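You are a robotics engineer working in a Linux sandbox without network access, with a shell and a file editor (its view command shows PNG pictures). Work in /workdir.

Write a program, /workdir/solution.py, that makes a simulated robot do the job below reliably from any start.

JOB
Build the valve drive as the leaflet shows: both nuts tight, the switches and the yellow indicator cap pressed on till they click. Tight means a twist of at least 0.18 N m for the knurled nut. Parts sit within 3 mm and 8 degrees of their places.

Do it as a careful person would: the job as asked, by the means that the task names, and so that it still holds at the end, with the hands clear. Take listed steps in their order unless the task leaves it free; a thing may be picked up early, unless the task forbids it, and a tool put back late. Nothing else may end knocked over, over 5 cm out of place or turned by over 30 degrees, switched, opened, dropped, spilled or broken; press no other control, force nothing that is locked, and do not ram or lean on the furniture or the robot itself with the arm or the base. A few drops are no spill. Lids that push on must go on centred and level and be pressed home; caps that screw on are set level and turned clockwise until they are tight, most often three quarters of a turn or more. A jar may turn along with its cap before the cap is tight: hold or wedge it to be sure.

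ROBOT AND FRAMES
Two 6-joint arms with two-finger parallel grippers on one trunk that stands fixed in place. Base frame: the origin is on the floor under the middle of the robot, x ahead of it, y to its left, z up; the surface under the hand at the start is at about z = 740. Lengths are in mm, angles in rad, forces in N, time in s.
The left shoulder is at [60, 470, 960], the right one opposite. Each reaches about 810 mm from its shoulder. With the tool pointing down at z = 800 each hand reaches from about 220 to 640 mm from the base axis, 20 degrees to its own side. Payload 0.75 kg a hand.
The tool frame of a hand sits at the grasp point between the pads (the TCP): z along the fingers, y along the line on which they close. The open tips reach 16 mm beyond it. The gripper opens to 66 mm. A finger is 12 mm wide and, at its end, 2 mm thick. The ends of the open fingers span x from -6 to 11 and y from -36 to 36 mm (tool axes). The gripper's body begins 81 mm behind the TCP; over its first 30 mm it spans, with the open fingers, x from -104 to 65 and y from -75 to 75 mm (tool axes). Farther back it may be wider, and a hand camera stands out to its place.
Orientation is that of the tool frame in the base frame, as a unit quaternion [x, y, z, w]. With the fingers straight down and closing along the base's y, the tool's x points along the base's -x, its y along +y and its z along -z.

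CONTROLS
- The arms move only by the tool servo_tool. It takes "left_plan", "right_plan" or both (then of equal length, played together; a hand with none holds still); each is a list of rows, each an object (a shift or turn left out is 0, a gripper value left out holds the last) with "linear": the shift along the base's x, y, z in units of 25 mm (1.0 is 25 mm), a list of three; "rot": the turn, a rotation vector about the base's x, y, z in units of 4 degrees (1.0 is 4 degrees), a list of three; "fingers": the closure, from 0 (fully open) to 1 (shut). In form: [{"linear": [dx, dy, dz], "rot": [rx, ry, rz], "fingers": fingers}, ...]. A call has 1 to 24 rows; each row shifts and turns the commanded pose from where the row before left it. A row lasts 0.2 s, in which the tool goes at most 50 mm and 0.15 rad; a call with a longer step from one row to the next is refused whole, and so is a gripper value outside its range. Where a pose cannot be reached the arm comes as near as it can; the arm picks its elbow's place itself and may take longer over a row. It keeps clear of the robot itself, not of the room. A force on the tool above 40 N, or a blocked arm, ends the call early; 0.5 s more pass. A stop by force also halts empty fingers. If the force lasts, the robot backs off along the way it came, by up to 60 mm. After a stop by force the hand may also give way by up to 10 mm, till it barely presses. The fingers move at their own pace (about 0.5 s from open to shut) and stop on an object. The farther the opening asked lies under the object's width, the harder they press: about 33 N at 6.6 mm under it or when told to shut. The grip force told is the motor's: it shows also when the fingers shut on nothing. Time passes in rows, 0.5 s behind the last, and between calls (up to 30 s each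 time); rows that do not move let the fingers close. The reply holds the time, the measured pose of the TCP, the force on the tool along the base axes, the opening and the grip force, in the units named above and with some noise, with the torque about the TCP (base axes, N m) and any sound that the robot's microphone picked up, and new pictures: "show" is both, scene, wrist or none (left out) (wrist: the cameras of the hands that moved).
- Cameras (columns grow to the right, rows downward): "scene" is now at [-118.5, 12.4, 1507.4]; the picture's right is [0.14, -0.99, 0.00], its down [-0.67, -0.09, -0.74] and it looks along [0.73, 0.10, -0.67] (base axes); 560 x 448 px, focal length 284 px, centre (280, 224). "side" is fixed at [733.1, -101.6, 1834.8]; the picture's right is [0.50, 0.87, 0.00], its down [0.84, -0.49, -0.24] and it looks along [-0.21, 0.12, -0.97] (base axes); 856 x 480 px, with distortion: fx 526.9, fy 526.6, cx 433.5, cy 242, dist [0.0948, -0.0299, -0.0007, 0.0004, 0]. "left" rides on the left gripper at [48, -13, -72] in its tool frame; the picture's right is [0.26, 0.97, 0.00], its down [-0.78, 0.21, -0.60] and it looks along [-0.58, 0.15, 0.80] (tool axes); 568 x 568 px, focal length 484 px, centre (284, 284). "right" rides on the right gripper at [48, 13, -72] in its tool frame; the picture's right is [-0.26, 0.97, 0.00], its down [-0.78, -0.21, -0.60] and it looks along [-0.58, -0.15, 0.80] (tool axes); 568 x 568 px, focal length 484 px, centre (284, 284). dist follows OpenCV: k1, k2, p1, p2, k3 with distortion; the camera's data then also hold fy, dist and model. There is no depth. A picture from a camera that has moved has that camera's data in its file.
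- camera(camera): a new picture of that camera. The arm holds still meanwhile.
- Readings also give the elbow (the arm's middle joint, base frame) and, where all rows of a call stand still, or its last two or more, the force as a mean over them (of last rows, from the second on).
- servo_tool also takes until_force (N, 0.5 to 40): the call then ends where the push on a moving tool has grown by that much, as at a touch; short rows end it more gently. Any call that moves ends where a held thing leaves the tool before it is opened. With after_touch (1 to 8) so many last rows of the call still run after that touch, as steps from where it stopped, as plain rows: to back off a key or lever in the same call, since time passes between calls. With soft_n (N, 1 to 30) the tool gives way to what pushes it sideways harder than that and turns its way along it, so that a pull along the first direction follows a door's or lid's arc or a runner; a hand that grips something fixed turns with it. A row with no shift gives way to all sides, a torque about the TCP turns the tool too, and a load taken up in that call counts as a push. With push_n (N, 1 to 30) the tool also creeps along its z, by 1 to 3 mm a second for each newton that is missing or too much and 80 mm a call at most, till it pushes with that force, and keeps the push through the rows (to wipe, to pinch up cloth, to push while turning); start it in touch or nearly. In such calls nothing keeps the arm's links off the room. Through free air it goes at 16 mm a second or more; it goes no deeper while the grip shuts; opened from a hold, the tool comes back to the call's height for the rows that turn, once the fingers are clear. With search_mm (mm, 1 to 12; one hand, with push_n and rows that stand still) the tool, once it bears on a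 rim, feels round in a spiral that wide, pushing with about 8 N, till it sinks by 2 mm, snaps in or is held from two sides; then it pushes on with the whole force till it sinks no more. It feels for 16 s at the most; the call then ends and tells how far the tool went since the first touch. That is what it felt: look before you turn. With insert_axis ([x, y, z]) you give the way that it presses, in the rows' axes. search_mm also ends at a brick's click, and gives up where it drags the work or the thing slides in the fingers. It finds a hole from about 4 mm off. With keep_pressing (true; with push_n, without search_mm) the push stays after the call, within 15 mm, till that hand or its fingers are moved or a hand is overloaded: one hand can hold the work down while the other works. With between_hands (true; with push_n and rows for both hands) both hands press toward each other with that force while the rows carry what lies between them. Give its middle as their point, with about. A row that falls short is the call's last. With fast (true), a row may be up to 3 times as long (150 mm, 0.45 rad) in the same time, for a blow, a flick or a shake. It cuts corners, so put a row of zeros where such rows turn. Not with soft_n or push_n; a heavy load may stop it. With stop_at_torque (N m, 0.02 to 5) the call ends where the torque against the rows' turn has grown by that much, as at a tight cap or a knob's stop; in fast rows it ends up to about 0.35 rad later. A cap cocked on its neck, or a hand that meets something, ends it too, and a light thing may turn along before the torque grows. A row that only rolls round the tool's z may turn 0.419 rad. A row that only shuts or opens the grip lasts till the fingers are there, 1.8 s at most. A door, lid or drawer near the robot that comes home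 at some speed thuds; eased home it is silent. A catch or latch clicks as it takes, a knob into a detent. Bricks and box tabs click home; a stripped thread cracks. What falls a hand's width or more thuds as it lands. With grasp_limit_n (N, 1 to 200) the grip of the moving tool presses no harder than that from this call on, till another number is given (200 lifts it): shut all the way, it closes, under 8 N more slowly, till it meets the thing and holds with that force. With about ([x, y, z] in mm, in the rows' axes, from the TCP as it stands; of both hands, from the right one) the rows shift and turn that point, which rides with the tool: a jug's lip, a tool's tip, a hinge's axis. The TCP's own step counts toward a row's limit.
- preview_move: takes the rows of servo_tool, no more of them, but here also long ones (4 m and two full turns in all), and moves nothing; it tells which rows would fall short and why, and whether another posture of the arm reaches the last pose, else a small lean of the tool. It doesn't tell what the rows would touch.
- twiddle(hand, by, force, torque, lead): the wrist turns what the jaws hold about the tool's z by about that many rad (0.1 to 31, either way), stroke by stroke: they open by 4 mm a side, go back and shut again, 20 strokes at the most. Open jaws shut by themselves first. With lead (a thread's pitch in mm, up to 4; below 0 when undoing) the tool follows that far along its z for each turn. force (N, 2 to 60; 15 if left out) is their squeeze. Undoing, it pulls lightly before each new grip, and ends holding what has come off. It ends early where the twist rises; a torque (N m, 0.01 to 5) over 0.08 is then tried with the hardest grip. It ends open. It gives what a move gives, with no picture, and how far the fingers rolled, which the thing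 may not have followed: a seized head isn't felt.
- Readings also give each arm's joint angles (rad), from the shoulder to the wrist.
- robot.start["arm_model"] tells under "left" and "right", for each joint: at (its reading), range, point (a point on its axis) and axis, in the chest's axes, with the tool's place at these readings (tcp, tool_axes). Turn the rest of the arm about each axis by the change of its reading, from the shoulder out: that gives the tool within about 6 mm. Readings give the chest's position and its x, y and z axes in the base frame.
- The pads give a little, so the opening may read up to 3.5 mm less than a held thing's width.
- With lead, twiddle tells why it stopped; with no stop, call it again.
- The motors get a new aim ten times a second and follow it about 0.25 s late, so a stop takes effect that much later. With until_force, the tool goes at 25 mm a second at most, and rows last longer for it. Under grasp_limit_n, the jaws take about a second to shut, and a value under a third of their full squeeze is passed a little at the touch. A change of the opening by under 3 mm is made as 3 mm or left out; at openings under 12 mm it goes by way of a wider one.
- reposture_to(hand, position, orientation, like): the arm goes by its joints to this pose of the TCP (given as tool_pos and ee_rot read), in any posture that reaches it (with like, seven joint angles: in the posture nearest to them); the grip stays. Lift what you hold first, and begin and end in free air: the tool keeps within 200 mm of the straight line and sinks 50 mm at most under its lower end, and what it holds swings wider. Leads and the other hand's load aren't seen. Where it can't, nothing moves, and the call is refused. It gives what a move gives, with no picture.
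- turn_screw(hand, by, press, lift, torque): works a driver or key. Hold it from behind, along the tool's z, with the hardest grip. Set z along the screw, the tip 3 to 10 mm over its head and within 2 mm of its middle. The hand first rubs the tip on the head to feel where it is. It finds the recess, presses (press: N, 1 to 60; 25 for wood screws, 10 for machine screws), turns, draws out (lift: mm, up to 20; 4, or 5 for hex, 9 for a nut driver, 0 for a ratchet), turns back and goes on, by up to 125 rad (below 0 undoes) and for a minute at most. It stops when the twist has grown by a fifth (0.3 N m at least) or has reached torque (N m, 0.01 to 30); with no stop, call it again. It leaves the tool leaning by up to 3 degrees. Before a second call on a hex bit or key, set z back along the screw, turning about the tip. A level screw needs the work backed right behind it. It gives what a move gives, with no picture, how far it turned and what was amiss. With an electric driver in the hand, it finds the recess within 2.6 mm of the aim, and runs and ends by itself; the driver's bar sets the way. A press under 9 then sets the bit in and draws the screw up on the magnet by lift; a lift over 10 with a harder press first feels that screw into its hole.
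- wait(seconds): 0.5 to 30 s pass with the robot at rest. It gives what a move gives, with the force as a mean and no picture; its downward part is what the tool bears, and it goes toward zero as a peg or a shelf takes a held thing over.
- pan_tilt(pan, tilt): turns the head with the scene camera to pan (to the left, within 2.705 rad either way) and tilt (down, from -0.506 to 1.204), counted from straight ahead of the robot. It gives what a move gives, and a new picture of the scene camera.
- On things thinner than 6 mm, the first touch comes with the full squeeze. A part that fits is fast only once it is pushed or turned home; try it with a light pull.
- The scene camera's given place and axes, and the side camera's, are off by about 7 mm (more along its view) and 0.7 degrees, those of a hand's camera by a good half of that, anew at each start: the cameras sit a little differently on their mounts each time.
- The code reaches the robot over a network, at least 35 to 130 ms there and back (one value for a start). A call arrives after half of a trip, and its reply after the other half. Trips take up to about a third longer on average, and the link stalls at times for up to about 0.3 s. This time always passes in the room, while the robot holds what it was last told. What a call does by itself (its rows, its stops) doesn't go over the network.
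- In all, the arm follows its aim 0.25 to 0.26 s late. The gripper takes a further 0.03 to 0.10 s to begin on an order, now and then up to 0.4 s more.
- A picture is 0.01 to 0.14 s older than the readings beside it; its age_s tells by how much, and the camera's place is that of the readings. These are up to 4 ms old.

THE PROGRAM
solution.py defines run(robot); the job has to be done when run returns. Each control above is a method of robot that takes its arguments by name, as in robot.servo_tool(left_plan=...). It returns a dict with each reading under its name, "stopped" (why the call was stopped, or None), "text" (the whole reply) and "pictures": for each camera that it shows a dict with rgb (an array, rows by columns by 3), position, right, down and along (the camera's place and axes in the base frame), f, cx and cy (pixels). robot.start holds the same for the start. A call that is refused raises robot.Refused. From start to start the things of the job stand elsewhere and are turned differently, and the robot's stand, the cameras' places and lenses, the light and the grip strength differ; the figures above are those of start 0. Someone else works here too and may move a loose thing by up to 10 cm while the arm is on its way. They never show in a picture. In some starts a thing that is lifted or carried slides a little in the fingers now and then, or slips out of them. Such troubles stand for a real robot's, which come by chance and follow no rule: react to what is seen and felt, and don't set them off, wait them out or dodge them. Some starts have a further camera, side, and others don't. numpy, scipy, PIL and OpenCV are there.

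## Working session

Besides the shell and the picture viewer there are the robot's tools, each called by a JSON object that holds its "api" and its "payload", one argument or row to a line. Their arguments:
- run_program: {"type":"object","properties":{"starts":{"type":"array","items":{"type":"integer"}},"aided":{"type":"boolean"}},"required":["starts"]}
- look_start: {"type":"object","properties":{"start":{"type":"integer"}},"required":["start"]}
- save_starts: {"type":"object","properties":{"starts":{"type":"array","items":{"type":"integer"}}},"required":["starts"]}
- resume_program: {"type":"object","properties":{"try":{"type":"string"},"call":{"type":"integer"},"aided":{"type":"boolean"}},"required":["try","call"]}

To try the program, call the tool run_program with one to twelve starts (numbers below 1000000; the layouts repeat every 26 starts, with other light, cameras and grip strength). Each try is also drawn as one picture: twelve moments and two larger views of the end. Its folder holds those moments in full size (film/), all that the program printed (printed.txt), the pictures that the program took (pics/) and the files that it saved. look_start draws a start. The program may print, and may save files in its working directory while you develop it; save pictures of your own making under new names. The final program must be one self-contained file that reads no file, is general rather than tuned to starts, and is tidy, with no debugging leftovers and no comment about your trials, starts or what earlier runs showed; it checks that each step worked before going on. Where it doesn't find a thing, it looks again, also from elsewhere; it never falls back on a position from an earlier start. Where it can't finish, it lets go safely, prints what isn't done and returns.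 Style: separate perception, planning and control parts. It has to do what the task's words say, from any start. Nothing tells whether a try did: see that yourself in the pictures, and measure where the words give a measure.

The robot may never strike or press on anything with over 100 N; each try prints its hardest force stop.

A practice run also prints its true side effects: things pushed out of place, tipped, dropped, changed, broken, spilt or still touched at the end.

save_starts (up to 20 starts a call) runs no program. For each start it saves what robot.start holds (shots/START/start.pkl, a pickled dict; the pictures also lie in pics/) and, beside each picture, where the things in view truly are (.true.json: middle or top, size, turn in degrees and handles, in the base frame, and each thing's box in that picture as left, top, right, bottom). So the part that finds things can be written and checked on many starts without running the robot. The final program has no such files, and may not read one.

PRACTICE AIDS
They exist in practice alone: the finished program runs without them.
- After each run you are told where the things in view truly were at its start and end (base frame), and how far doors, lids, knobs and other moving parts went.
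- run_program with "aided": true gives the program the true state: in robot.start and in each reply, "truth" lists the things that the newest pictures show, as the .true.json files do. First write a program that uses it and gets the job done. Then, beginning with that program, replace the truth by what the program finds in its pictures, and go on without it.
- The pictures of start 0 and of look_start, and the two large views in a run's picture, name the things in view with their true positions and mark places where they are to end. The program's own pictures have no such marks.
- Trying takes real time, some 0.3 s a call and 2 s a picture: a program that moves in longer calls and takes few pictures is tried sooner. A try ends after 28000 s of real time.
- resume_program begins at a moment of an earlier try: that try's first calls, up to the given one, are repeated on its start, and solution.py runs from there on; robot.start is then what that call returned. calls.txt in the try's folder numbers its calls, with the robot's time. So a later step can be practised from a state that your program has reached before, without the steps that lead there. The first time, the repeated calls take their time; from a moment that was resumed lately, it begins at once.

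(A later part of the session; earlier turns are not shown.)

```bash
cd /workdir; cat src/s50_arm.py
```

```text
from s45_planning import *  # LINK

# =====================================================================================
# Control: one arm, moved in spite of its friction and sag
# =====================================================================================

ROW_TURN = 0.14          # the most that a plain row turns the tool


def log(*a):  # LINK
    pass  # LINK


class Setback(Exception):
    """A move did not go as planned, and its step has to be taken up anew."""


class Arm:
    """Turns true poses into servo rows, and learns how far each joint lags its command."""

    def __init__(self, robot, hand, planner):
        self.robot, self.hand, self.planner = robot, hand, planner
        self.room, self.calibration = planner.room, planner.room.calibration
        self.other = None
        self.bias = np.zeros((2, 6))               # what lag_of misses, for falling and for rising angles
        self.held, self.width = None, 0.0
        self.gripped = self.in_hand = None         # its pose in the tool frame, as gripped and as last seen
        self.stopped, self.clicked = None, False
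        self.read(robot.start)
        self.anchor()

    def read(self, reply):
        hand = self.hand
        reading = pose(reply[hand + "_tool_pos"], Rotation.from_quat(reply[hand + "_ee_rot"]).as_matrix())
        self.joints = inverse(hand, reading)
        self.opening = float(reply[hand + "_gripper_width"])
        self.force = np.array(reply[hand + "_force"], float)
        self.torque = np.array(reply[hand + "_wrist_torque"], float)

    def anchor(self):
        """The robot has set the commanded pose itself, to about where the arm is."""
        self.command, self.synced = forward(self.hand, self.joints + self.lead(self.joints, 0)), False

    def take(self, reply):
        self.stopped = reply["stopped"] or ("out of reach" if "out of reach" in reply["text"] else None)
        self.clicked |= any(sound in str(reply.get("heard")) for sound in ("snap", "click"))
        for arm in (self, self.other):
            arm.read(reply)
            if self.stopped:
                arm.anchor()
        part = self.held
        if part:
            part.pose = self.tool @ self.in_hand
            if self.opening < self.width - 5:
                self.held = None
                self.room.lose(part)
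                raise Setback("the %s slipped out of the fingers" % part.kind.name)

    @property
    def tool(self):
        return self.calibration.tool(self.hand, self.joints)

    def joints_for(self, T):
        return inverse(self.hand, T) - self.calibration.offsets(self.hand)

    def sync(self):
        """Make the command known again after the robot has changed it. Only in free air."""
        if self.synced:
            return
        goal = forward(self.hand, self.joints + self.lead(self.joints, 0))
        try:
            reply = self.robot.reposture_to(hand=self.hand, position=goal[:3, 3].tolist(),
                                            orientation=Rotation.from_matrix(goal[:3, :3]).as_quat().tolist(),
                                            like=np.insert(self.joints, 2, 0.0).tolist())
        except self.robot.Refused:
            log("sync refused")  # LINK
            return
        self.command, self.synced = goal, True
        self.other.anchor()
        self.take(reply)

    def play(self, commands, opening=None, **options):
        """Send one row for each commanded pose; False if the robot stopped early."""
        for first in range(0, len(commands), 24):
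            rows = []
            for command in commands[first:first + 24]:
                step = gap(command, self.command)
                rows.append({"linear": (step[:3] / 25).tolist(), "rot": (step[3:] / (4 * DEG)).tolist()})
                self.command = command
            if opening is not None and first == 0:
                rows[0]["fingers"] = float(np.clip(1 - opening / FULL_OPENING, 0, 1))
            try:
                self.take(self.robot.servo_tool(**{self.hand + "_plan": rows}, **options))
            except self.robot.Refused as refusal:
                self.anchor()
                raise Setback("the robot refused a move: %s" % refusal) from None
            if self.stopped:
                return False
        return True

    def grip(self, opening):
        return self.play([self.command], opening)

    def spaced(self, joint_path, stride, swing=ROW_TURN):
        """Commanded poses along a path of commanded joint angles, at most a stride and a swing apart."""
        fine = [self.command]
        joint_path = [inverse(self.hand, self.command)] + list(joint_path)
        for a, b in zip(joint_path, joint_path[1:]):
            count = int(np.abs(b - a).max() / 0.02) + 1
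            fine += [forward(self.hand, a + (b - a) * (i + 1) / count) for i in range(count)]
        steps = np.array([gap(b, a) for a, b in zip(fine, fine[1:])])
        way = np.r_[0, np.cumsum(np.maximum(np.linalg.norm(steps[:, :3], axis=1) / stride,
                                            np.linalg.norm(steps[:, 3:], axis=1) / swing) + 1e-9)]
        commands = []
        for mark in np.linspace(0, way[-1], int(way[-1]) + 2)[1:]:
            i = min(np.searchsorted(way, mark) - 1, len(steps) - 1)
            commands.append(nudged(fine[i], steps[i] * (mark - way[i]) / (way[i + 1] - way[i])))
        return commands

    def lead(self, joints, sense):
        """Command minus angle of joints that are moving in this sense (-1 to 1)."""
        sag, friction = lag_of(joints)
        return sag + self.bias.mean(0) + sense * (friction + (self.bias[1] - self.bias[0]) / 2)

    def leaning(self):
        """In which sense the command is now drawing each joint, as a share of its friction."""
        sag, friction = lag_of(self.joints)
        return (inverse(self.hand, self.command) - self.joints - sag - self.bias.mean(0)) / friction

    def led(self, joint_path):
        """The commands that take the joints along the path, each led by its lag; and how each moved last."""
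        resting = np.clip(self.leaning(), -0.8, 0.8)
        reached, commands, sense = self.joints.copy(), [], np.zeros(6)
        for joints in joint_path:
            sense = np.where(np.abs(joints - reached) > 1e-3, np.sign(joints - reached), sense)
            moving = (np.abs(joints - reached) > 1e-3) | ((joints - reached) * sense > 0)
            reached = np.where(moving, joints, reached)
            commands.append(reached + self.lead(reached, np.where(sense != 0, sense, resting)))
        return commands, sense

    def follow(self, joint_path, stride=45.0, opening=None, free=True, swing=ROW_TURN, rest=0, **options):
        """Move through joint angles. In free air, the error at the end teaches the lag."""
        before = self.joints
        commands, sense = self.led(joint_path)
        commands = self.spaced(commands, stride, swing)
        last = gap(commands[-1], ([self.command] + commands)[-2])
        rest = max(rest, int(np.searchsorted([5, 14, 25], max(norm(last[:3]), 200 * norm(last[3:])))))
        if swing > ROW_TURN:
            options["fast"] = True
        if not self.play(commands + commands[-1:] * rest, opening, **options):
            return False
        if free:
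            short = sense * (joint_path[-1] - self.joints) > 0
            slid = short | (sense * (self.joints - before) > 2e-3) | ((sense != 0) & (len(joint_path) > 1))
            surprise = slid * (inverse(self.hand, self.command) - self.joints - self.lead(self.joints, sense))
            shares = 0.65 + 0.35 * np.outer([-1, 1], sense)
            self.bias = 0.98 * self.bias + 0.3 * shares * np.clip(surprise, -0.008, 0.008)
            stray = forward(self.hand, self.joints, True)[1][:, :5] @ surprise[:5]
            if norm(stray[:3]) > 11 or norm(stray[3:]) > 0.04:
                log("surprise", surprise * 1e3, stray[:3])  # LINK
                self.synced = False
            if norm(stray[:3]) > 45 or norm(stray[3:]) > 0.25:
                self.anchor()
                return False
        return True

    def give(self, joints, force, point):
        """How far the soft joints yield when a point of the tool exerts a force (room's axes)."""
        T, J = forward(self.hand, joints + self.calibration.offsets(self.hand), True)
        return J.T @ np.r_[force, np.cross(T[:3, :3] @ point, force)] / STIFFNESS

    def push(self, force, point, at=None, stride=8.0):
        """Press a point of the tool against what it touches, at this tool pose."""
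        joints = self.joints if at is None else self.joints_for(at)
        give = self.give(joints, force, point)
        goal = joints + give + self.lead(joints, np.clip(give / lag_of(joints)[1] * 3, -1, 1))
        commands = self.spaced([goal], stride)
        return self.play(commands + commands[-1:])

    def rub(self, tools, forces):
        """Go through tool poses, about one a row, while the fingertips press with these forces."""
        path = [self.joints_for(T) for T in tools]
        commands = [self.command]
        for joints, led, force in zip(path, self.led(path)[0], forces):
            start = commands[-1]
            step = gap(forward(self.hand, led + self.give(joints, force, TIP)), start)
            count = int(max(norm(step[:3]) / 45, norm(step[3:]) / ROW_TURN)) + 1
            commands += [nudged(start, step * (i + 1) / count) for i in range(count)]
        return self.play(commands[1:])

    def straight(self, goal):
        """Joint angles along the straight way to a pose."""
        start = self.tool
        step = gap(goal, start)
        count = int(max(norm(step[:3]) / 8, norm(step[3:]) / 0.08)) + 1
        return [self.joints_for(nudged(start, step * (i + 1) / count)) for i in range(count)]

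    def move(self, goal, stride=25.0, opening=None, free=True):
        return self.follow(self.straight(goal), stride, opening, free)

    def skin(self, opening):
        """Points on the gripper and on what it holds (tool frame)."""
        points = list(gripper_points(self.hand, round(opening)))
        if self.held:
            points.append(apply(self.in_hand, np.vstack([self.held.corners, self.held.body.points[::3]])))
        return np.vstack(points)

    def travel(self, goal, opening=None):
        """Go to a pose over everything that is in the way."""
        for _ in range(2):
            self.sync()
            skin = self.skin(max(self.opening, opening or 0))
            path = self.planner.route(self.hand, self.joints, self.joints_for(goal), skin, self.held)
            if path is None:
                raise Setback("no free way for the %s hand" % self.hand)
            if not self.follow(path, opening=opening):
                self.planner.shunned.append((self.hand, goal))
                raise Setback("the %s hand was stopped on its way" % self.hand)
            if self.synced:
                break

    def settle(self, goal, point=TIP, side=0.7, height=1.5, turn=1.0 * DEG, tries=2):
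        """Bring a point of the tool onto its place under goal, by the joints that stick least."""
        scale = 1 / np.array([side, side, height, turn, turn, turn])
        for attempt in range(tries + 1):
            T, J = forward(self.hand, self.joints + self.calibration.offsets(self.hand), True)
            J[:3] -= skew(T[:3, :3] @ point) @ J[3:]
            error = np.r_[apply(goal, point) - apply(T, point), gap(goal, T)[3:]] * scale
            if max(norm(error[:2]), abs(error[2]), norm(error[3:])) < 1:
                return True
            if attempt == tries:
                return False
            lead = self.leaning()
            options = []
            for used in ([0, 3, 4, 5], [0, 2, 3, 4, 5], [0, 1, 3, 4, 5], [0, 1, 2, 3, 4, 5]):
                A = J[:, used] * scale[:, None]
                change = np.zeros(6)
                change[used] = np.linalg.solve(A.T @ A + np.eye(len(used)) / 0.05 ** 2, A.T @ error)
                reversals = (change * lead < 0) @ [0, 0.9, 0.35, 0, 0, 0]
                options.append((norm(error - (J @ change) * scale) + reversals + 0.1 * len(used), change))
            if not self.follow([self.joints + cheapest(options)]):
                return False

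    def picture(self):
        """A new picture of this hand's camera, placed by the calibration."""
        picture = Picture(self.robot.camera(camera=self.hand)["pictures"][self.hand])
        self.joints = inverse(self.hand, picture.reading @ inv(nominal_mount(self.hand)))
        picture.hand, picture.joints = self.hand, self.joints
        self.calibration.drift(self.hand, self.joints)
        mount = self.calibration.mount(self.hand)
        picture.camera = self.tool @ mount
        picture.blockers.append((finger_solids(self.opening), inv(mount), 0.6))
        return picture


def both_arms(robot, planner):
    left, right = (Arm(robot, hand, planner) for hand in HANDS)
    left.other, right.other = right, left
    return {"left": left, "right": right}
```

```bash
cd /workdir; cat src/s60_handling.py
```

```text
from s55_eyes import *  # LINK

# =====================================================================================
# Control: picking parts up, setting them down and guiding them onto their seats
# =====================================================================================

HOVER = 5.0              # between a held part and the top of its guide


class Handler:
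    def __init__(self, eyes):
        self.eyes, self.planner = eyes, eyes.planner
        self.room, self.calibration = eyes.room, eyes.calibration
        self.picked_at = None
        self.balks = 0                   # how often in a row a part has not come down where it was to stand

    def pick(self, part, transfer):
        """Look at the part from behind the grasp, grip it and lift it."""
        arm, width = self.eyes.use(transfer.hand), transfer.width
        opening = min(width + 2 * PICK_GAP, FULL_OPENING)
        for _ in range(3):
            planned = part.pose @ transfer.grasp
            arm.travel(*self.planner.lookout(arm.hand, planned, opening))
            if not self.eyes.inspect(self.eyes.snap(arm), part):
                self.fail(arm, planned, "the %s is not where it was" % part.kind.name)
            tool = part.pose @ transfer.grasp
            log("look", gap(tool, planned) * [1, 1, 1, 57, 57, 57], part.quality)  # LINK
            if not self.planner.can_grip(arm.hand, tool, width, PICK_GAP, part):
                raise Setback("the %s cannot be gripped as planned" % part.kind.name)
            if norm(gap(tool, planned)[:3]) < 9:
                break
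        arm.move(backed_off(tool, 30), opening=opening)
        if not (arm.move(tool, 12) and arm.settle(tool, side=1.3, height=1.0, turn=1.5 * DEG)):
            off = apply(arm.tool, TIP) - apply(tool, TIP)
            if arm.stopped or off[2] > 2.3 or norm(off[:2]) > 2.8 + part.kind.radius / 50:
                log("at grasp", gap(arm.tool, tool) * [1, 1, 1, 57, 57, 57], arm.force)  # LINK
                arm.move(backed_off(tool))
                self.fail(arm, tool, "the fingers did not get round the %s" % part.kind.name)
        in_hand = inv(arm.tool) @ part.pose
        arm.grip(0)
        log("closed", arm.opening, width, gap(arm.tool, tool) * [1, 1, 1, 57, 57, 57])  # LINK
        if not width - 4 < arm.opening < width + 2:
            arm.grip(opening)
            arm.move(backed_off(tool))
            self.fail(arm, tool, "the fingers did not close on the %s" % part.kind.name)
        arm.held, arm.width, part.fast, self.picked_at = part, width, False, arm.tool
        arm.in_hand = arm.gripped = centred(in_hand, inv(transfer.grasp))
        arm.move(shifted(arm.tool, self.lift_for(part) * Z), 12)
        self.eyes.check_hold(arm, self.eyes.snap(arm))
        return arm

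    def fail(self, arm, tool, reason):
        self.planner.shunned.append((arm.hand, tool))
        raise Setback(reason)

    def top(self):
        """Height of the assembly as it stands."""
        return float(self.room.assembly.corners()[:, 2].max())

    def lift_for(self, part):
        """How far a part has to go straight up to be free."""
        foot = apply(part.pose, part.corners)[:, 2].min() - BENCH_Z
        return max(self.top() + HOVER - foot, 12) if self.room.is_on_casting(part) else 28.0

    def release(self, arm, finger_gap):
        """Open the fingers and go back to where the part can be seen."""
        part, opening = arm.held, min(arm.width + 2 * finger_gap, FULL_OPENING)
        part.pose, arm.held = arm.tool @ arm.in_hand, None
        arm.grip(opening)
        T, wide = self.planner.lookout(arm.hand, arm.tool, opening)
        arm.move(T, 14)
        if wide > opening:
            arm.grip(wide)

    def placement(self, arm, goals, finger_gap):
        return self.planner.placement(arm.hand, arm.held, arm.in_hand, arm.width, goals, finger_gap)

    def set_down(self, arm, goals):
        """Stand the held part in one of these poses, or else back where it came from."""
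        part = arm.held
        for _ in range(3):
            goal, gripped = self.placement(arm, goals, PICK_GAP), arm.gripped
            if goal is None:
                goal = self.placement(arm, self.planner.resting_poses(part), PICK_GAP)
            tool = self.picked_at if goal is None else goal @ inv(arm.in_hand)
            arm.travel(shifted(tool, 22 * Z))
            self.eyes.check_hold(arm, self.eyes.snap(arm))
            if arm.gripped is gripped:
                break
        tool = tool if goal is None else goal @ inv(arm.in_hand)
        arm.move(shifted(tool, 5 * Z), 10)
        for depth in (1.5, 4.0, 6.5):
            arm.move(shifted(tool, -depth * Z), 4, free=False)
            log("down", depth, gap(arm.tool, tool) * [1, 1, 1, 57, 57, 57])  # LINK
            if arm.stopped or arm.tool[2, 3] > tool[2, 3] - depth + 1.5:
                break
        self.balks = self.balks + 1 if arm.tool[2, 3] > tool[2, 3] + 7 else 0
        if 0 < self.balks < 3:
            self.fail(arm, tool, "the %s did not come down to the bench" % part.kind.name)
        self.release(arm, PICK_GAP)
        part.pose = toppled(part.kind, part.pose if goal is None else goal)
        self.eyes.inspect(self.eyes.snap(arm), part)

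    def drag(self, part):
        """Slide a part that no hand can take a little nearer, with the fingertips behind it."""
        if not self.eyes.examine(part):
            raise Setback("the %s is not where it was" % part.kind.name)
        plan = self.planner.hooking(part)
        if plan is None:
            self.room.lose(part)
            raise Setback("no hand can bring the %s to its seat" % part.kind.name)
        hand, tool, opening, pull = plan
        arm = self.eyes.use(hand)
        arm.travel(shifted(tool, 30 * Z), opening)
        log("drag", hand, angle_between(tool[:3, 2], -Z) / DEG, pull)  # LINK
        if not (arm.move(tool, 10) and arm.settle(tool, side=3.0, height=1.5, turn=3 * DEG)):
            arm.move(shifted(tool, 30 * Z))
            self.fail(arm, tool, "the fingers did not get behind the %s" % part.kind.name)
        arm.move(shifted(tool, pull), 6, free=False)
        slid = (arm.tool[:3, 3] - tool[:3, 3]) @ unit(pull) - HOOK_GAP
        part.pose = shifted(part.pose, max(slid, 0) * unit(pull))
        arm.move(shifted(arm.tool, -4 * unit(pull)), 6, free=False)
        arm.move(shifted(arm.tool, 30 * Z), 12)
        self.room.lose(part)             # it has turned and tilted on its way, so it has to be found anew

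    def over(self, arm, rest, height):
        """The tool's pose with the held part at this height over its place (casting's frame)."""
        return self.calibration.casting() @ shifted(rest, (height - rest[2, 3]) * Z) @ inv(arm.in_hand)

    def height(self, arm):
        return self.room.on_casting(arm.tool @ arm.in_hand)[2, 3]

    def look_down(self, arm):
        picture = self.eyes.snap(arm)
        self.eyes.check_hold(arm, picture)
        self.calibration.loosen(0.4)
        return self.eyes.learn_casting(picture)

    def bring_over(self, arm, step):
        """Carry the held part to high over its seat; the pose (casting's frame) in which it is to be put on."""
        for _ in range(4):
            goal, gripped = self.placement(arm, [self.calibration.casting() @ step.rest], RELEASE_GAP), arm.gripped
            if goal is None:
                raise Setback("the %s cannot be put on as it is held" % step.kind.name)
            rest = self.room.on_casting(goal)
            arm.travel(self.over(arm, rest, max(self.top() + 12, step.entries[0] + 22)))
            self.look_down(arm)
            if arm.gripped is gripped:
                break
        return rest

    def lower(self, arm, rest, height, stride, free=False):
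        arm.move(self.over(arm, rest, height), stride, free=free)
        log("lower", height - rest[2, 3], gap(self.room.on_casting(arm.tool @ arm.in_hand), rest) * [1, 1, 1, 57, 57, 57], arm.force, arm.stopped or "")  # LINK

    def thread(self, arm, step, rest, leeway):
        """Lower the held part onto its guides, helping it in where it catches; False if it stays caught."""
        floor, foot = rest[2, 3], arm.in_hand[:3, 3]
        stages = [(max(entry - 7, floor - 2), (entry - 1.5 + max(entry - 7, floor)) / 2, 4) for entry in step.entries]
        if step.entries[-1] > floor + 20:
            stages.append((step.entries[-1] - 15, step.entries[-1] - 11, 6))
        for height, passed, stride in stages + [(floor - 2, floor + 2.5, 8)]:
            if self.height(arm) > height + 2.8:
                self.lower(arm, rest, height, stride)
            if self.height(arm) > passed + leeway:
                arm.push(-8 * Z, foot)
                log("helped", gap(self.room.on_casting(arm.tool @ arm.in_hand), rest) * [1, 1, 1, 57, 57, 57], arm.force)  # LINK
                if self.height(arm) > passed + leeway:
                    return False
        return True

    def put_on(self, arm, step):
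        """Guide the held part onto its place, trying anew beside where it catches. It stays in the fingers."""
        rest, gripped, hover = self.bring_over(arm, step), arm.gripped, step.entries[0] + HOVER
        for attempt in range(8):
            aimed = shifted(rest, (0, 0, 1.0, 1.0, 1.0, 1.8, 1.8, 1.8)[attempt] * rot_z(2.2 * attempt) @ X)
            self.lower(arm, aimed, hover + 1, 10, True)
            in_view = self.look_down(arm)
            if arm.gripped is not gripped and norm(gap(self.over(arm, rest, hover), arm.tool)[3:]) > 5 * DEG:
                self.lower(arm, self.room.on_casting(arm.tool @ arm.in_hand), self.top() + 12, 12, True)
                rest, gripped = self.bring_over(arm, step), arm.gripped
                continue
            arm.settle(self.over(arm, aimed, hover), arm.in_hand[:3, 3], side=1.0, height=2.5)
            log("aim", attempt, gap(self.room.on_casting(arm.tool @ arm.in_hand), rest) * [1, 1, 1, 57, 57, 57])  # LINK
            arm.clicked = False
            done = self.thread(arm, step, aimed, 0.2 * attempt)
            self.calibration.loosen(0.5)
            if done:
                return
            self.lower(arm, aimed, hover + 6, 10)
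            arm.sync()
            if not in_view:
                self.lower(arm, rest, self.top() + 12, 12, True)
                self.eyes.relocate_casting(arm.hand)
                rest, gripped = self.bring_over(arm, step), arm.gripped
        self.lower(arm, rest, self.top() + 12, 12, True)
        self.fail(arm, self.over(arm, rest, rest[2, 3]), "the %s does not go onto its seat" % step.kind.name)

    def free_hands(self):
        """Set down what is held, and take the fingers up out of whatever they are near."""
        for arm in self.eyes.arms.values():
            if arm.held:
                arm.move(shifted(arm.tool, self.lift_for(arm.held) * Z), 12)
                self.set_down(arm, self.planner.resting_poses(arm.held))
            elif self.room.clearance(apply(arm.tool, arm.skin(arm.opening))).min() < 8:
                if arm.opening < FULL_OPENING - 1 and self.room.clearance(apply(arm.tool, arm.skin(arm.opening))).min() < 1:
                    arm.grip(arm.opening + 2 * RELEASE_GAP)
                arm.move(backed_off(arm.tool), 14)
```

```bash
cd /workdir; cat src/s65_fastening.py src/s70_building.py
```

```text
from s60_handling import *  # LINK

# =====================================================================================
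# Control: screwing the nuts tight and pressing parts home
# =====================================================================================

TIGHT = 0.2              # N m beyond the wrist's friction, where the job asks for 0.18
SEATED = 0.7             # a nut that is seen this little over its seat may be down on it
LAST_STROKE = 45 * DEG   # enough to tighten a nut that has been rolled down


class Fastener:
    def __init__(self, eyes):
        self.eyes, self.planner = eyes, eyes.planner
        self.room, self.calibration = eyes.room, eyes.calibration

    def push_home(self, arm, point, forces):
        """Press a point of the tool straight down, harder and harder, till a click is heard."""
        at = arm.tool
        for force in forces:
            if arm.clicked:
                break
            arm.push(-force * Z, point, at, 6 if force < 36 else 30)
            log("push", force, gap(arm.tool, at) * [1, 1, 1, 57, 57, 57], arm.force, arm.clicked, (arm.stopped or "")[:60])  # LINK
        arm.push(-1 * Z, point, stride=15)
        self.calibration.loosen(1.0)
        return arm.clicked

    def press_held(self, arm):
        arm.held.fast = self.push_home(arm, arm.in_hand[:3, 3], (14, 21, 27, 32))

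    def press(self, step, part):
        """Press a part home with the fingertips on its top."""
        plan = self.planner.pressing(part)
        if plan is None:
            raise Setback("the %s cannot be reached from above" % part.kind.name)
        hand, touch, point = plan
        arm, place = self.eyes.use(hand), self.room.on_casting(part.pose)
        arm.travel(*self.planner.lookout(hand, part.pose @ touch, 40))
        self.eyes.seen_on_casting(self.eyes.snap(arm), part, place)
        tool = part.pose @ touch
        arm.move(shifted(tool, 8 * Z), 12, PRESSED[part.kind][1])
        arm.settle(shifted(tool, 6 * Z), point, side=1.0, height=2.5)
        arm.clicked = False
        arm.move(shifted(tool, -2 * Z), 4, free=False)
        part.fast = self.push_home(arm, point, (18, 26, 32, 44, 58))
        arm.move(backed_off(tool), 14, free=False)
        arm.grip(FULL_OPENING)
        if not part.fast:
            self.planner.shunned.append((hand, tool))
            raise Setback("the %s did not click" % part.kind.name)

    def nut_place(self, step, height, angle=0.0):
        """The pose of a nut that stood this high over its seat, after a clockwise turn."""
        sunk = max(height - THREAD_PITCH * angle / (2 * np.pi), 0)
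        return self.calibration.casting() @ step.seat @ pose(sunk * Z, rot_z(-angle))

    def gauge(self, arm, step, nut, height):
        """How high a nut stands over its seat, and whether it is seen where it was expected."""
        seen = self.eyes.seen_on_casting(self.eyes.snap(arm), nut, shifted(step.seat, height * Z))
        place = self.room.on_casting(nut.pose)
        if seen and step.holds(place):
            height = float(np.clip(place[2, 3], step.seat[2, 3], step.rest[2, 3]) - step.seat[2, 3])
            nut.threaded |= place[2, 3] < step.rest[2, 3] - 2
        nut.pose = self.nut_place(step, height)
        return height, seen and step.holds(place) and norm(place[:2, 3] - step.seat[:2, 3]) < 1.8

    def look_at(self, arm, step, nut, height, grasp, opening):
        """Gauge a nut from behind a grasp. If it is not where it was expected, the casting may have been pushed."""
        for looked_again in (False, True):
            self.eyes.use(arm.hand)
            arm.travel(*self.planner.lookout(arm.hand, self.nut_place(step, height) @ grasp, opening))
            height, as_expected = self.gauge(arm, step, nut, height)
            if as_expected or looked_again:
                break
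            if nut.threaded:
                self.eyes.relocate_casting(arm.hand)
            elif not self.eyes.check_on_casting(nut, step):
                raise Setback("the nut is not on its post")
        return height

    def tighten(self, step, nut):
        """Screw a nut down till it is tight. Where the wrist has little room, it is rolled most of the way."""
        height = max(self.room.on_casting(nut.pose)[2, 3] - step.seat[2, 3], 0)
        stroke = self.planner.stroke(nut, self.nut_place(step, 0))
        if stroke is None:
            raise Setback("the nut cannot be turned")
        rolling = self.planner.rolling(nut, self.nut_place(step, 0)) if stroke[2] < np.pi else None
        log("stroke", stroke[0], stroke[2] / DEG, angle_between(stroke[1][:3, 2], -Z) / DEG, rolling and angle_between(rolling[1][:3, 2], -Z) / DEG)  # LINK
        if rolling and height > SEATED:
            height = self.roll_down(step, nut, height, *rolling)
        if rolling and height < 2 * SEATED:
            stroke = self.planner.stroke(nut, self.nut_place(step, 0), LAST_STROKE) or stroke
        self.screw(step, nut, height, *stroke)

    def surround(self, arm, tool, opening):
        """From the lookout, take the opened fingers round a nut."""
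        arm.move(backed_off(tool, 25), opening=opening)
        if not arm.move(tool, 12) or apply(arm.tool, TIP)[2] > apply(tool, TIP)[2] + 5:
            arm.move(backed_off(tool), 14, free=False)
            self.planner.shunned.append((arm.hand, tool))
            raise Setback("the fingers did not get round the nut")

    def roll_down(self, step, nut, height, hand, first, way):
        """Spin a nut down with open fingers: one pad draws it along on the way out, the other on the way back."""
        def place():
            return self.nut_place(step, max(height - 2.5, 0))
        arm, force, before = self.eyes.use(hand), 2.5, np.inf
        cycle = [(share, -1) for share in (0, 0, 0.25, 0.5, 0.75, 1)] + [(share, 1) for share in (1, 1, 0.75, 0.5, 0.25, 0)]
        gain = 0.5 * THREAD_PITCH * norm(way) / ROLL_STROKES[0]
        for _ in range(16):
            height = self.look_at(arm, step, nut, height, first, ROLL_OPENING + 10)
            log("roll", height, force)  # LINK
            if max(before, height) < SEATED:
                break
            if before - height < gain and height > SEATED:
                force = min(force + 1.2, 6.0)
            before = height
            self.surround(arm, place() @ first, ROLL_OPENING + 10)
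            arm.settle(place() @ first, side=1.3)
            arm.grip(ROLL_OPENING)
            for _ in range(int(np.clip(height / gain + 2, 2, 4))):
                across = place()[:3, :3] @ np.cross(Z, unit(way))
                slack = [(ROLL_OPENING - 25.2) / 2 + 0.07 * share * norm(way) for share, _ in cycle]
                tools = [shifted(place() @ shifted(first, share * way), side * aside * across)
                         for (share, side), aside in zip(cycle, slack)]
                done = arm.rub(2 * tools, 2 * [side * force * across for _, side in cycle])
                height = max(height - gain, 0)
                if not done:
                    log("rub", arm.stopped)  # LINK
                    break
            arm.move(place() @ first, 8, ROLL_OPENING + 10, free=False)
            arm.move(backed_off(arm.tool), 14, free=False)
            arm.synced = False
            self.calibration.loosen(1.0)
        return height

    def screw(self, step, nut, height, hand, grasp, span):
        """Turn a nut clockwise stroke by stroke, till it is down and stops the wrist time after time."""
        def tool_at(angle):
            return self.nut_place(step, height, angle) @ grasp

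        def path(first, last):
            return [arm.joints_for(tool_at(a)) for a in np.linspace(first, last, int(abs(last - first) / 0.07) + 2)[1:]]
        arm, opening = self.eyes.use(hand), NUT_WIDTH + 2 * STROKE_GAP
        upright = angle_between(grasp[:3, 2], -Z) < 14 * DEG
        stops, total, overturned, around = 0, 0.0, 0.0, False
        enough = 2 if span > 25 * DEG else 4
        while not nut.fast:
            if stops > enough + 3 or total > 9 * 2 * np.pi:
                self.planner.shunned.append((hand, tool_at(0)))
                raise Setback("the nut does not come down tight")
            if around:
                height = self.gauge(arm, step, nut, height)[0]
            else:
                height = self.look_at(arm, step, nut, height, grasp, opening)
                self.surround(arm, tool_at(0), opening)
            arm.settle(tool_at(0), side=1.3, height=1.5, turn=2 * DEG)
            arm.grip(0)
            if abs(arm.opening - NUT_WIDTH) > 3.5:
                arm.grip(opening)
                raise Setback("the fingers did not close on the nut")
            angle = span
            if not arm.follow(path(0, span), 25, free=False, stop_at_torque=TIGHT):
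                short = heading(arm.tool[:3, 1]) - heading(tool_at(span)[:3, 1])
                angle = span - np.clip((short + 0.2) % (2 * np.pi) - 0.2, 0, span)
            resisted = "torque" in (arm.stopped or "")
            log("turned", angle / DEG, height, arm.torque @ arm.tool[:3, 2] / arm.tool[2, 2], arm.force, gap(arm.tool, tool_at(angle)) * [1, 1, 1, 57, 57, 57], (arm.stopped or "")[:70])  # LINK
            if resisted:
                # The hand swings back at a stop, so it ends with a plain turn forward.
                last = min(angle + 15 * DEG, span + 4 * DEG * upright)
                arm.follow(path(angle, last), 25, free=False, rest=1)
                log("snug", arm.torque @ arm.tool[:3, 2] / arm.tool[2, 2], arm.opening)  # LINK
                angle = last
            arm.grip(opening)
            self.calibration.loosen(0.5 if upright else 1.0)
            stops, total = (stops + 1) * resisted, total + max(angle, 0.5)
            overturned += angle * (height < SEATED)
            height = max(height - THREAD_PITCH * angle / (2 * np.pi), 0)
            # Fingers too weak to stop the wrist slip on the seated nut, and then it is as tight as they can make it.
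            nut.fast = (stops >= enough and height < SEATED * (2 + stops - enough)) or overturned > 3.3 * np.pi
            around = upright and not nut.fast
            if around:
                arm.sync()
                arm.follow(path(angle, 0), swing=0.35 if span > np.pi else ROW_TURN)
            else:
                arm.move(backed_off(arm.tool), 14)
        nut.pose, nut.threaded = self.nut_place(step, 0), True
from s65_fastening import *  # LINK

# =====================================================================================
# The job, step by step
# =====================================================================================

MOST_MOVES = 16          # for one step of the leaflet


class Builder:
    def __init__(self, robot):
        self.room = Room(Calibration())
        self.planner = Planner(self.room)
        self.arms = both_arms(robot, self.planner)
        self.eyes = Eyes(robot, self.arms, self.planner)
        self.handler, self.fastener = Handler(self.eyes), Fastener(self.eyes)

    def candidates(self, step):
        """The parts that could serve for the step, the nearest to its seat first."""
        room, kind = self.room, step.kind
        if kind in room.lost or not room.of_kind(kind):
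            self.eyes.find(kind)
        if not room.of_kind(kind):
            raise Setback("the %s was not found" % kind.name)
        return sorted(room.of_kind(kind), key=lambda part: norm(room.on_casting(part.pose)[:3, 3] - step.seat[:3, 3]))

    def bring(self, step, parts):
        """Move one of the parts onto the step's seat, or to where a better grasp can be had."""
        for part in parts:
            transfer = self.planner.transfer(part, self.room.calibration.casting() @ step.rest)
            if transfer:
                break
        else:
            self.handler.drag(parts[0])
            return
        log("transfer", transfer.hand, transfer.seated, "lean", angle_between((part.pose @ transfer.grasp)[:3, 2], -Z) / DEG, part.middle)  # LINK
        arm = self.handler.pick(part, transfer)
        if not transfer.seated:
            self.handler.set_down(arm, [transfer.goal])
            return
        self.handler.put_on(arm, step)
        if part.kind in PRESSED:
            self.fastener.press_held(arm)
        self.handler.release(arm, RELEASE_GAP)
        part.pose = self.room.calibration.casting() @ (step.seat if part.fast else step.rest)

    def advance(self, step):
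        """Make the next move of a step; True once the step is seen to be done."""
        room, parts = self.room, self.candidates(step)
        part, place = parts[0], room.on_casting(parts[0].pose)
        if not part.threaded:
            if not step.holds(place):
                self.bring(step, parts)
                return False
            if not self.eyes.check_on_casting(part, step):
                raise Setback("the %s is not in its place" % part.kind.name)
        if part.kind is NUT and not part.fast:
            self.fastener.tighten(step, part)
        elif part.kind in PRESSED and not part.fast:
            self.fastener.press(step, part)
        else:
            room.fit(step, part)
        return step in room.fitted

    def carry_out(self, step):
        reason, upset = "the %s does not stay in its place" % step.kind.name, False
        log("==", step.kind.name)  # LINK
        for _ in range(MOST_MOVES):
            try:
                self.handler.free_hands()
                if upset:
                    upset = False
                    self.eyes.relocate_casting()
                if self.advance(step):
                    return
            except Setback as setback:
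                reason, upset = str(setback), True
                log("SETBACK", reason)  # LINK
        raise Setback(reason)

    def withdraw(self):
        """Leave both hands empty and clear of the work."""
        for _ in range(3):
            try:
                self.handler.free_hands()
                for arm in self.arms.values():
                    self.eyes.park(arm)
                return
            except Setback as setback:
                print("While withdrawing:", setback)

    def build(self):
        try:
            self.eyes.survey()
            for step in STEPS:
                self.carry_out(step)
        except Setback as setback:
            print("Stopped:", setback)
        finally:
            self.withdraw()
        undone = [step.kind.name for step in STEPS if step not in self.room.fitted]
        print("Not done: " + ", ".join(undone) if undone else "The valve drive is built.")


def run(robot):
    Builder(robot).build()
```

```bash
cd /workdir; cat src/s38_room.py; cat dev/full.py; cat tools/mock.py
```

```text
from s22_job import *  # LINK
from s35_calibration import *  # LINK

# =====================================================================================
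# Perception: what is believed to stand on the bench
# =====================================================================================

FAR = 30.0               # clearances beyond this do not matter


class Thing:
    def __init__(self, body, T, kind=None, quality=0.0):
        self.body, self.pose, self.kind, self.quality = body, T, kind, quality
        self.corners = body.corners()
        self.threaded = False            # of a nut: it has begun to go down its post
        self.fast = False                # screwed tight or clicked home

    @property
    def middle(self):
        return apply(self.pose, [0, 0, self.kind.height / 2])

    @property
    def tumbled(self):
        return bool(self.pose[2, 2] < (-0.3 if self.kind is SWITCH else 0.9))


class Room:
    """The casting with what is fitted to it, the trays, the leaflet and the loose parts."""

    def __init__(self, calibration):
        self.calibration = calibration
        self.assembly = casting_body()
        self.casting_found = False
        self.fitted = []
        self.trays = {}
        self.leaflet = None
        self.edge = None                 # a frame on the bench's near edge, with x into the bench
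        self.parts = []
        self.lost = {}                   # by kind, where a part that has gone was last

    def things(self):
        casting = Thing(self.assembly, self.calibration.casting()) if self.casting_found else None
        return [thing for thing in (casting, self.leaflet, *self.trays.values(), *self.parts) if thing]

    def of_kind(self, kind):
        return [part for part in self.parts if part.kind is kind]

    def missing(self, kind):
        wanted = sum(step.kind is kind and step not in self.fitted for step in STEPS)
        return wanted - len(self.of_kind(kind))

    def note(self, found):
        """Take in a part that was seen, unless a better sighting claims its place or its kind is complete."""
        rivals = [part for part in self.parts if norm(part.middle - found.middle) < (60 if found.kind is TOP_PLATE else 13)
                  and (part.kind is TOP_PLATE) == (found.kind is TOP_PLATE)]
        if not rivals and self.missing(found.kind) <= 0:
            rivals = sorted(self.of_kind(found.kind), key=lambda part: part.quality)[:1] or [found]
        if all(part.quality < found.quality for part in rivals):
            self.parts = [part for part in self.parts if part not in rivals] + [found]

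    def has_room_for(self, part):
        """Whether a sighting can be a loose part: it is on the bench, and neither inside anything nor fitted."""
        place = self.on_casting(pose(part.middle))[:3, 3]
        return (apply(inv(self.edge), part.middle)[0] > -10 and part.middle[2] > BENCH_Z
                and self.leaflet.body.distance(apply(inv(self.leaflet.pose), part.middle)) > 5
                and all(norm(place - step.seat[:3, 3] - step.kind.height / 2 * Z) > (6, 14)[step.kind.colour == part.kind.colour]
                        for step in self.fitted))

    def lose(self, part):
        self.parts.remove(part)
        self.lost[part.kind] = part.middle

    def on_casting(self, T):
        return inv(self.calibration.casting()) @ T

    def is_on_casting(self, part):
        return bool((np.abs(self.on_casting(part.pose)[:2, 3]) < [115, 45]).all())

    def carry_along(self, before):
        """What lies on the casting has moved with it from this pose."""
        for part in filter(self.is_on_casting, self.parts):
            part.pose = self.calibration.casting() @ inv(before) @ part.pose

    def fit(self, step, part):
        """The part has become one with the casting. Teeth and cams may turn, so their edges are not used."""
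        self.parts.remove(part)
        self.fitted.append(step)
        self.assembly.add(part.body, step.seat, 0.0 if part.kind.yaw_period else 0.8)

    def floor(self, point):
        """Height of the bench or tray under a point."""
        for tray in self.trays.values():
            if (np.abs(apply(inv(tray.pose), [*point[:2], 0])[:2]) < [103, 117]).all():
                return BENCH_Z + TRAY_FLOOR
        return BENCH_Z

    def ground(self, points):
        """Heights of the bench, or of a tray's floor, rim or rests, under these points."""
        heights = np.zeros(points.shape[:-1])
        for side, tray in self.trays.items():
            cells = np.clip(np.round(apply(inv(tray.pose), points)[..., :2]).astype(int) + 125, 0, 250)
            heights = np.maximum(heights, tray_relief(side)[cells[..., 0], cells[..., 1]])
        return np.where(apply(inv(self.edge), points)[..., 0] < 15, 0, BENCH_Z + heights)

    def clearance(self, points, *without):
        """Distance of points from everything that stands up from the bench and the trays' floors."""
        flat = points.reshape(-1, 3)
        nearest = np.full(len(flat), FAR)
        x, y, z = np.ascontiguousarray(flat.T)
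        for thing in self.things():
            if thing in without:
                continue
            corners = apply(thing.pose, thing.corners)
            low, high = corners.min(0) - FAR, corners.max(0) + FAR
            near = np.flatnonzero((z < high[2]) & (x > low[0]) & (x < high[0]) & (y > low[1]) & (y < high[1]))
            for some in np.split(near, range(20000, len(near), 20000)):
                distance = thing.body.distance(apply(inv(thing.pose), flat[some]))
                nearest[some] = np.minimum(nearest[some], distance - 6 * (thing is self.leaflet))
        return nearest.reshape(points.shape[:-1])
"dev run of the whole builder with logs"
from rig import *
import resource
def attach(robot,B):
    robot.watch(B.arms); robot.B=B; robot.marks={}
    def log(*a):
        line='%d %.0fs '%(robot.n,robot.t)+' '.join('%.2f'%x if isinstance(x,float) else str(x) for x in a)
        robot.notes.append(line)
        with open('notes.txt','a') as f: f.write(line+'\n')
        if a[0] in('==','SETBACK'): robot.marks[robot.n]=state(B)
    for m in list(sys.modules.values()):
        if getattr(m,'__name__','')[:1]=='s' and m.__name__[1:3].isdigit(): m.log=log
    return log
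def state(B):
    room=B.room
    return copy.deepcopy(dict(cal=room.calibration.__dict__,trays={k:t.pose for k,t in room.trays.items()},leaflet=room.leaflet.pose if room.leaflet else None,edge=room.edge,
        parts=[(q.kind.name,q.pose,q.quality,q.fast) for q in room.parts],fitted=[STEPS.index(s) for s in room.fitted],greys=B.eyes.greys,
        lost={k.name:v for k,v in room.lost.items()},picked_at=B.handler.picked_at,
        arms={h:dict({k:v for k,v in a.__dict__.items() if k in('command','synced','bias','width','gripped','in_hand')},held=room.parts.index(a.held) if a.held in room.parts else None) for h,a in B.arms.items()}))
def put(B,S):
    room=B.room; room.calibration.__dict__.update(S['cal']); by={k.name:k for k in KINDS}; room.casting_found=True
    room.trays={k:Thing(tray_body(k),T,quality=.8) for k,T in S['trays'].items()}; room.leaflet=Thing(leaflet_body(),S['leaflet']); room.edge=S.get('edge',pose([min(T[0,3] for T in S['trays'].values())-215,0,740]))
    for n,T,q,fast in S['parts']: room.parts.append(Thing(by[n].body,T,by[n],q)); room.parts[-1].fast=fast
    for i in S['fitted']:
        p=Thing(STEPS[i].kind.body,pose(),STEPS[i].kind); room.parts.append(p); room.fit(STEPS[i],p)
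    for h,a in B.arms.items():
        s=dict(S['arms'][h]); held=s.pop('held'); a.__dict__.update(s); a.held=None if held is None else room.parts[held]
    B.eyes.greys=S['greys']; room.lost={by[k]:v for k,v in S['lost'].items()}; B.handler.picked_at=S['picked_at']
def go(robot,resume=None,last=len(STEPS),limit=1500):
    robot=Spy(robot); B=Builder(robot); log=attach(robot,B); why=''; t0=time.time()
    adv=B.advance
    def advance(step):
        if robot.t>limit: raise RuntimeError('time')
        last=[n.split('SETBACK')[1] for n in robot.notes[max(i for i,n in enumerate(robot.notes) if ' == ' in n):] if 'SETBACK' in n]
        if len(last)>4 or sum('not found' in n for n in last): raise RuntimeError('setbacks')
        return adv(step)
    B.advance=advance
    try:
        if resume:
            D=pickle.load(open('/workdir/runs/%s/log.pkl'%resume[0],'rb')); put(B,D['marks'][resume[1]]); robot.n=resume[1]
        else:
            B.eyes.survey(); log('survey',' '.join('%s:%.2f'%(p.kind.name[:8],p.quality) for p in B.room.parts))
        for step in STEPS[:last]:
            if step not in B.room.fitted: B.carry_out(step)
    except Setback as s: why=str(s)
    except Exception: why=traceback.format_exc(); log(why); why=why[-300:] if 'RuntimeError' not in why else why[-25:]
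    robot.marks[robot.n]=state(B)
    try: B.withdraw()
    except Exception: why+=traceback.format_exc()[-200:]
    robot.save(marks=robot.marks,**{'final':state(B)})
    print('fitted',len(B.room.fitted),'setbacks',sum('SETBACK' in n for n in robot.notes),'%.0fs'%robot.t,'cpu %.0f'%time.process_time(),'MB',resource.getrusage(resource.RUSAGE_SELF).ru_maxrss//1024,why)
"mock.py layouts: runs the control flow on an ideal arm with stubbed perception"
import sys; sys.path.insert(0,'/workdir/tools'); sys.path.insert(0,'/workdir/dev')
from plan_test import room_of
from rig import *
class Mock:
    class Refused(Exception): pass
    def __init__(s):
        s.cmd={h:pose([330,-170*SIDE[h],1030],tool_axes(0)) for h in HANDS}; s.open={h:66. for h in HANDS}; s.t=0; s.B=None; s.start=s.reply(); s.turns={}
    def reply(s,stopped=None,heard=None):
        r=dict(stopped=stopped,text='',heard=heard,time_s=s.t)
        for h in HANDS:
            q=inverse(h,s.cmd[h]); p=q
            for _ in range(3): p=q-lag_of(p)[0]
            T=forward(h,p); r.update({h+'_tool_pos':T[:3,3],h+'_ee_rot':Rotation.from_matrix(T[:3,:3]).as_quat(),h+'_gripper_width':s.open[h],h+'_force':[0,0,0],h+'_wrist_torque':[0,0,0]})
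        return r
    def servo_tool(s,stop_at_torque=None,fast=False,**plans):
        (k,rows),=plans.items(); h=k[:-5]; s.t+=.2*len(rows)+.6; stopped=None
        for r in rows:
            st=np.r_[np.array(r['linear'])*25,np.array(r['rot'])*4*DEG]
            if norm(st[:3])>50*(1+2*fast) or norm(st[3:])>.15*(1+2*fast): raise s.Refused('long row')
            s.cmd[h]=nudged(s.cmd[h],st)
            if 'fingers' in r:
                s.open[h]=66*(1-r['fingers']); f=sys._getframe()
                while f and r['fingers']==1:
                    if f.f_code.co_name=='pick': s.open[h]=f.f_locals['width']-1
                    if f.f_code.co_name=='screw': s.open[h]=24.5
                    f=f.f_back
        if stop_at_torque:
            f=sys._getframe()
            while f.f_code.co_name!='screw': f=f.f_back
            if f.f_locals['height']<=0: stopped='the torque grew'
        return s.reply(stopped,'snap' if any(x.function=='push_home' for x in __import__('inspect').stack(0)) else None)
    def reposture_to(s,hand,position,orientation,like): s.t+=1; s.cmd[hand]=pose(position,Rotation.from_quat(orientation).as_matrix()); return s.reply()
import s25_kinematics as K, s50_arm
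_lag=K.lag_of
def lag_of(q): return _lag(q)[0],np.full(6,1e-4)
s50_arm.lag_of=lag_of
for n in map(int,sys.argv[1:] or range(26)):
    r=Mock(); B=Builder(r); room=room_of(n); B.room.__dict__.update({k:v for k,v in room.__dict__.items() if k!='calibration'}); B.room.calibration.set_casting(room.calibration.casting())
    notes=[]
    for m in list(sys.modules.values()):
        if getattr(m,'__name__','')[:1]=='s' and m.__name__[1:3].isdigit(): m.log=lambda *a: notes.append(a)
    E=B.eyes; E.survey=lambda:[E.park(a) for a in B.arms.values()]; E.snap=lambda arm:None; E.inspect=lambda a,p:True; E.check_hold=lambda a,p:True; E.learn_casting=lambda p,*a:True; gone=[]
    E.snap=lambda arm:1; B.room.lose=lambda p,f=B.room.lose:(gone.append(p),f(p))
    def find(k):
        B.room.lost.pop(k,None)
        if gone: B.room.parts.append(gone.pop())
    E.find=find
    def seen(pic,part,exp): part.pose=B.room.calibration.casting()@exp; return True
    E.seen_on_casting=seen; B.handler.height=lambda arm,f=B.handler.height:f(arm)
    t0=time.process_time(); print(n,end=' '); B.build()
    print('   %.0fs cpu %.0f'%(r.t,time.process_time()-t0),'moves',sum(a[0]=='transfer' for a in notes),[tuple(round(x) if isinstance(x,float) else x for x in a[1:]) for a in notes if a[0]=='stroke'],sorted({a[1] for a in notes if a[0]=='SETBACK'}),flush=True)
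```

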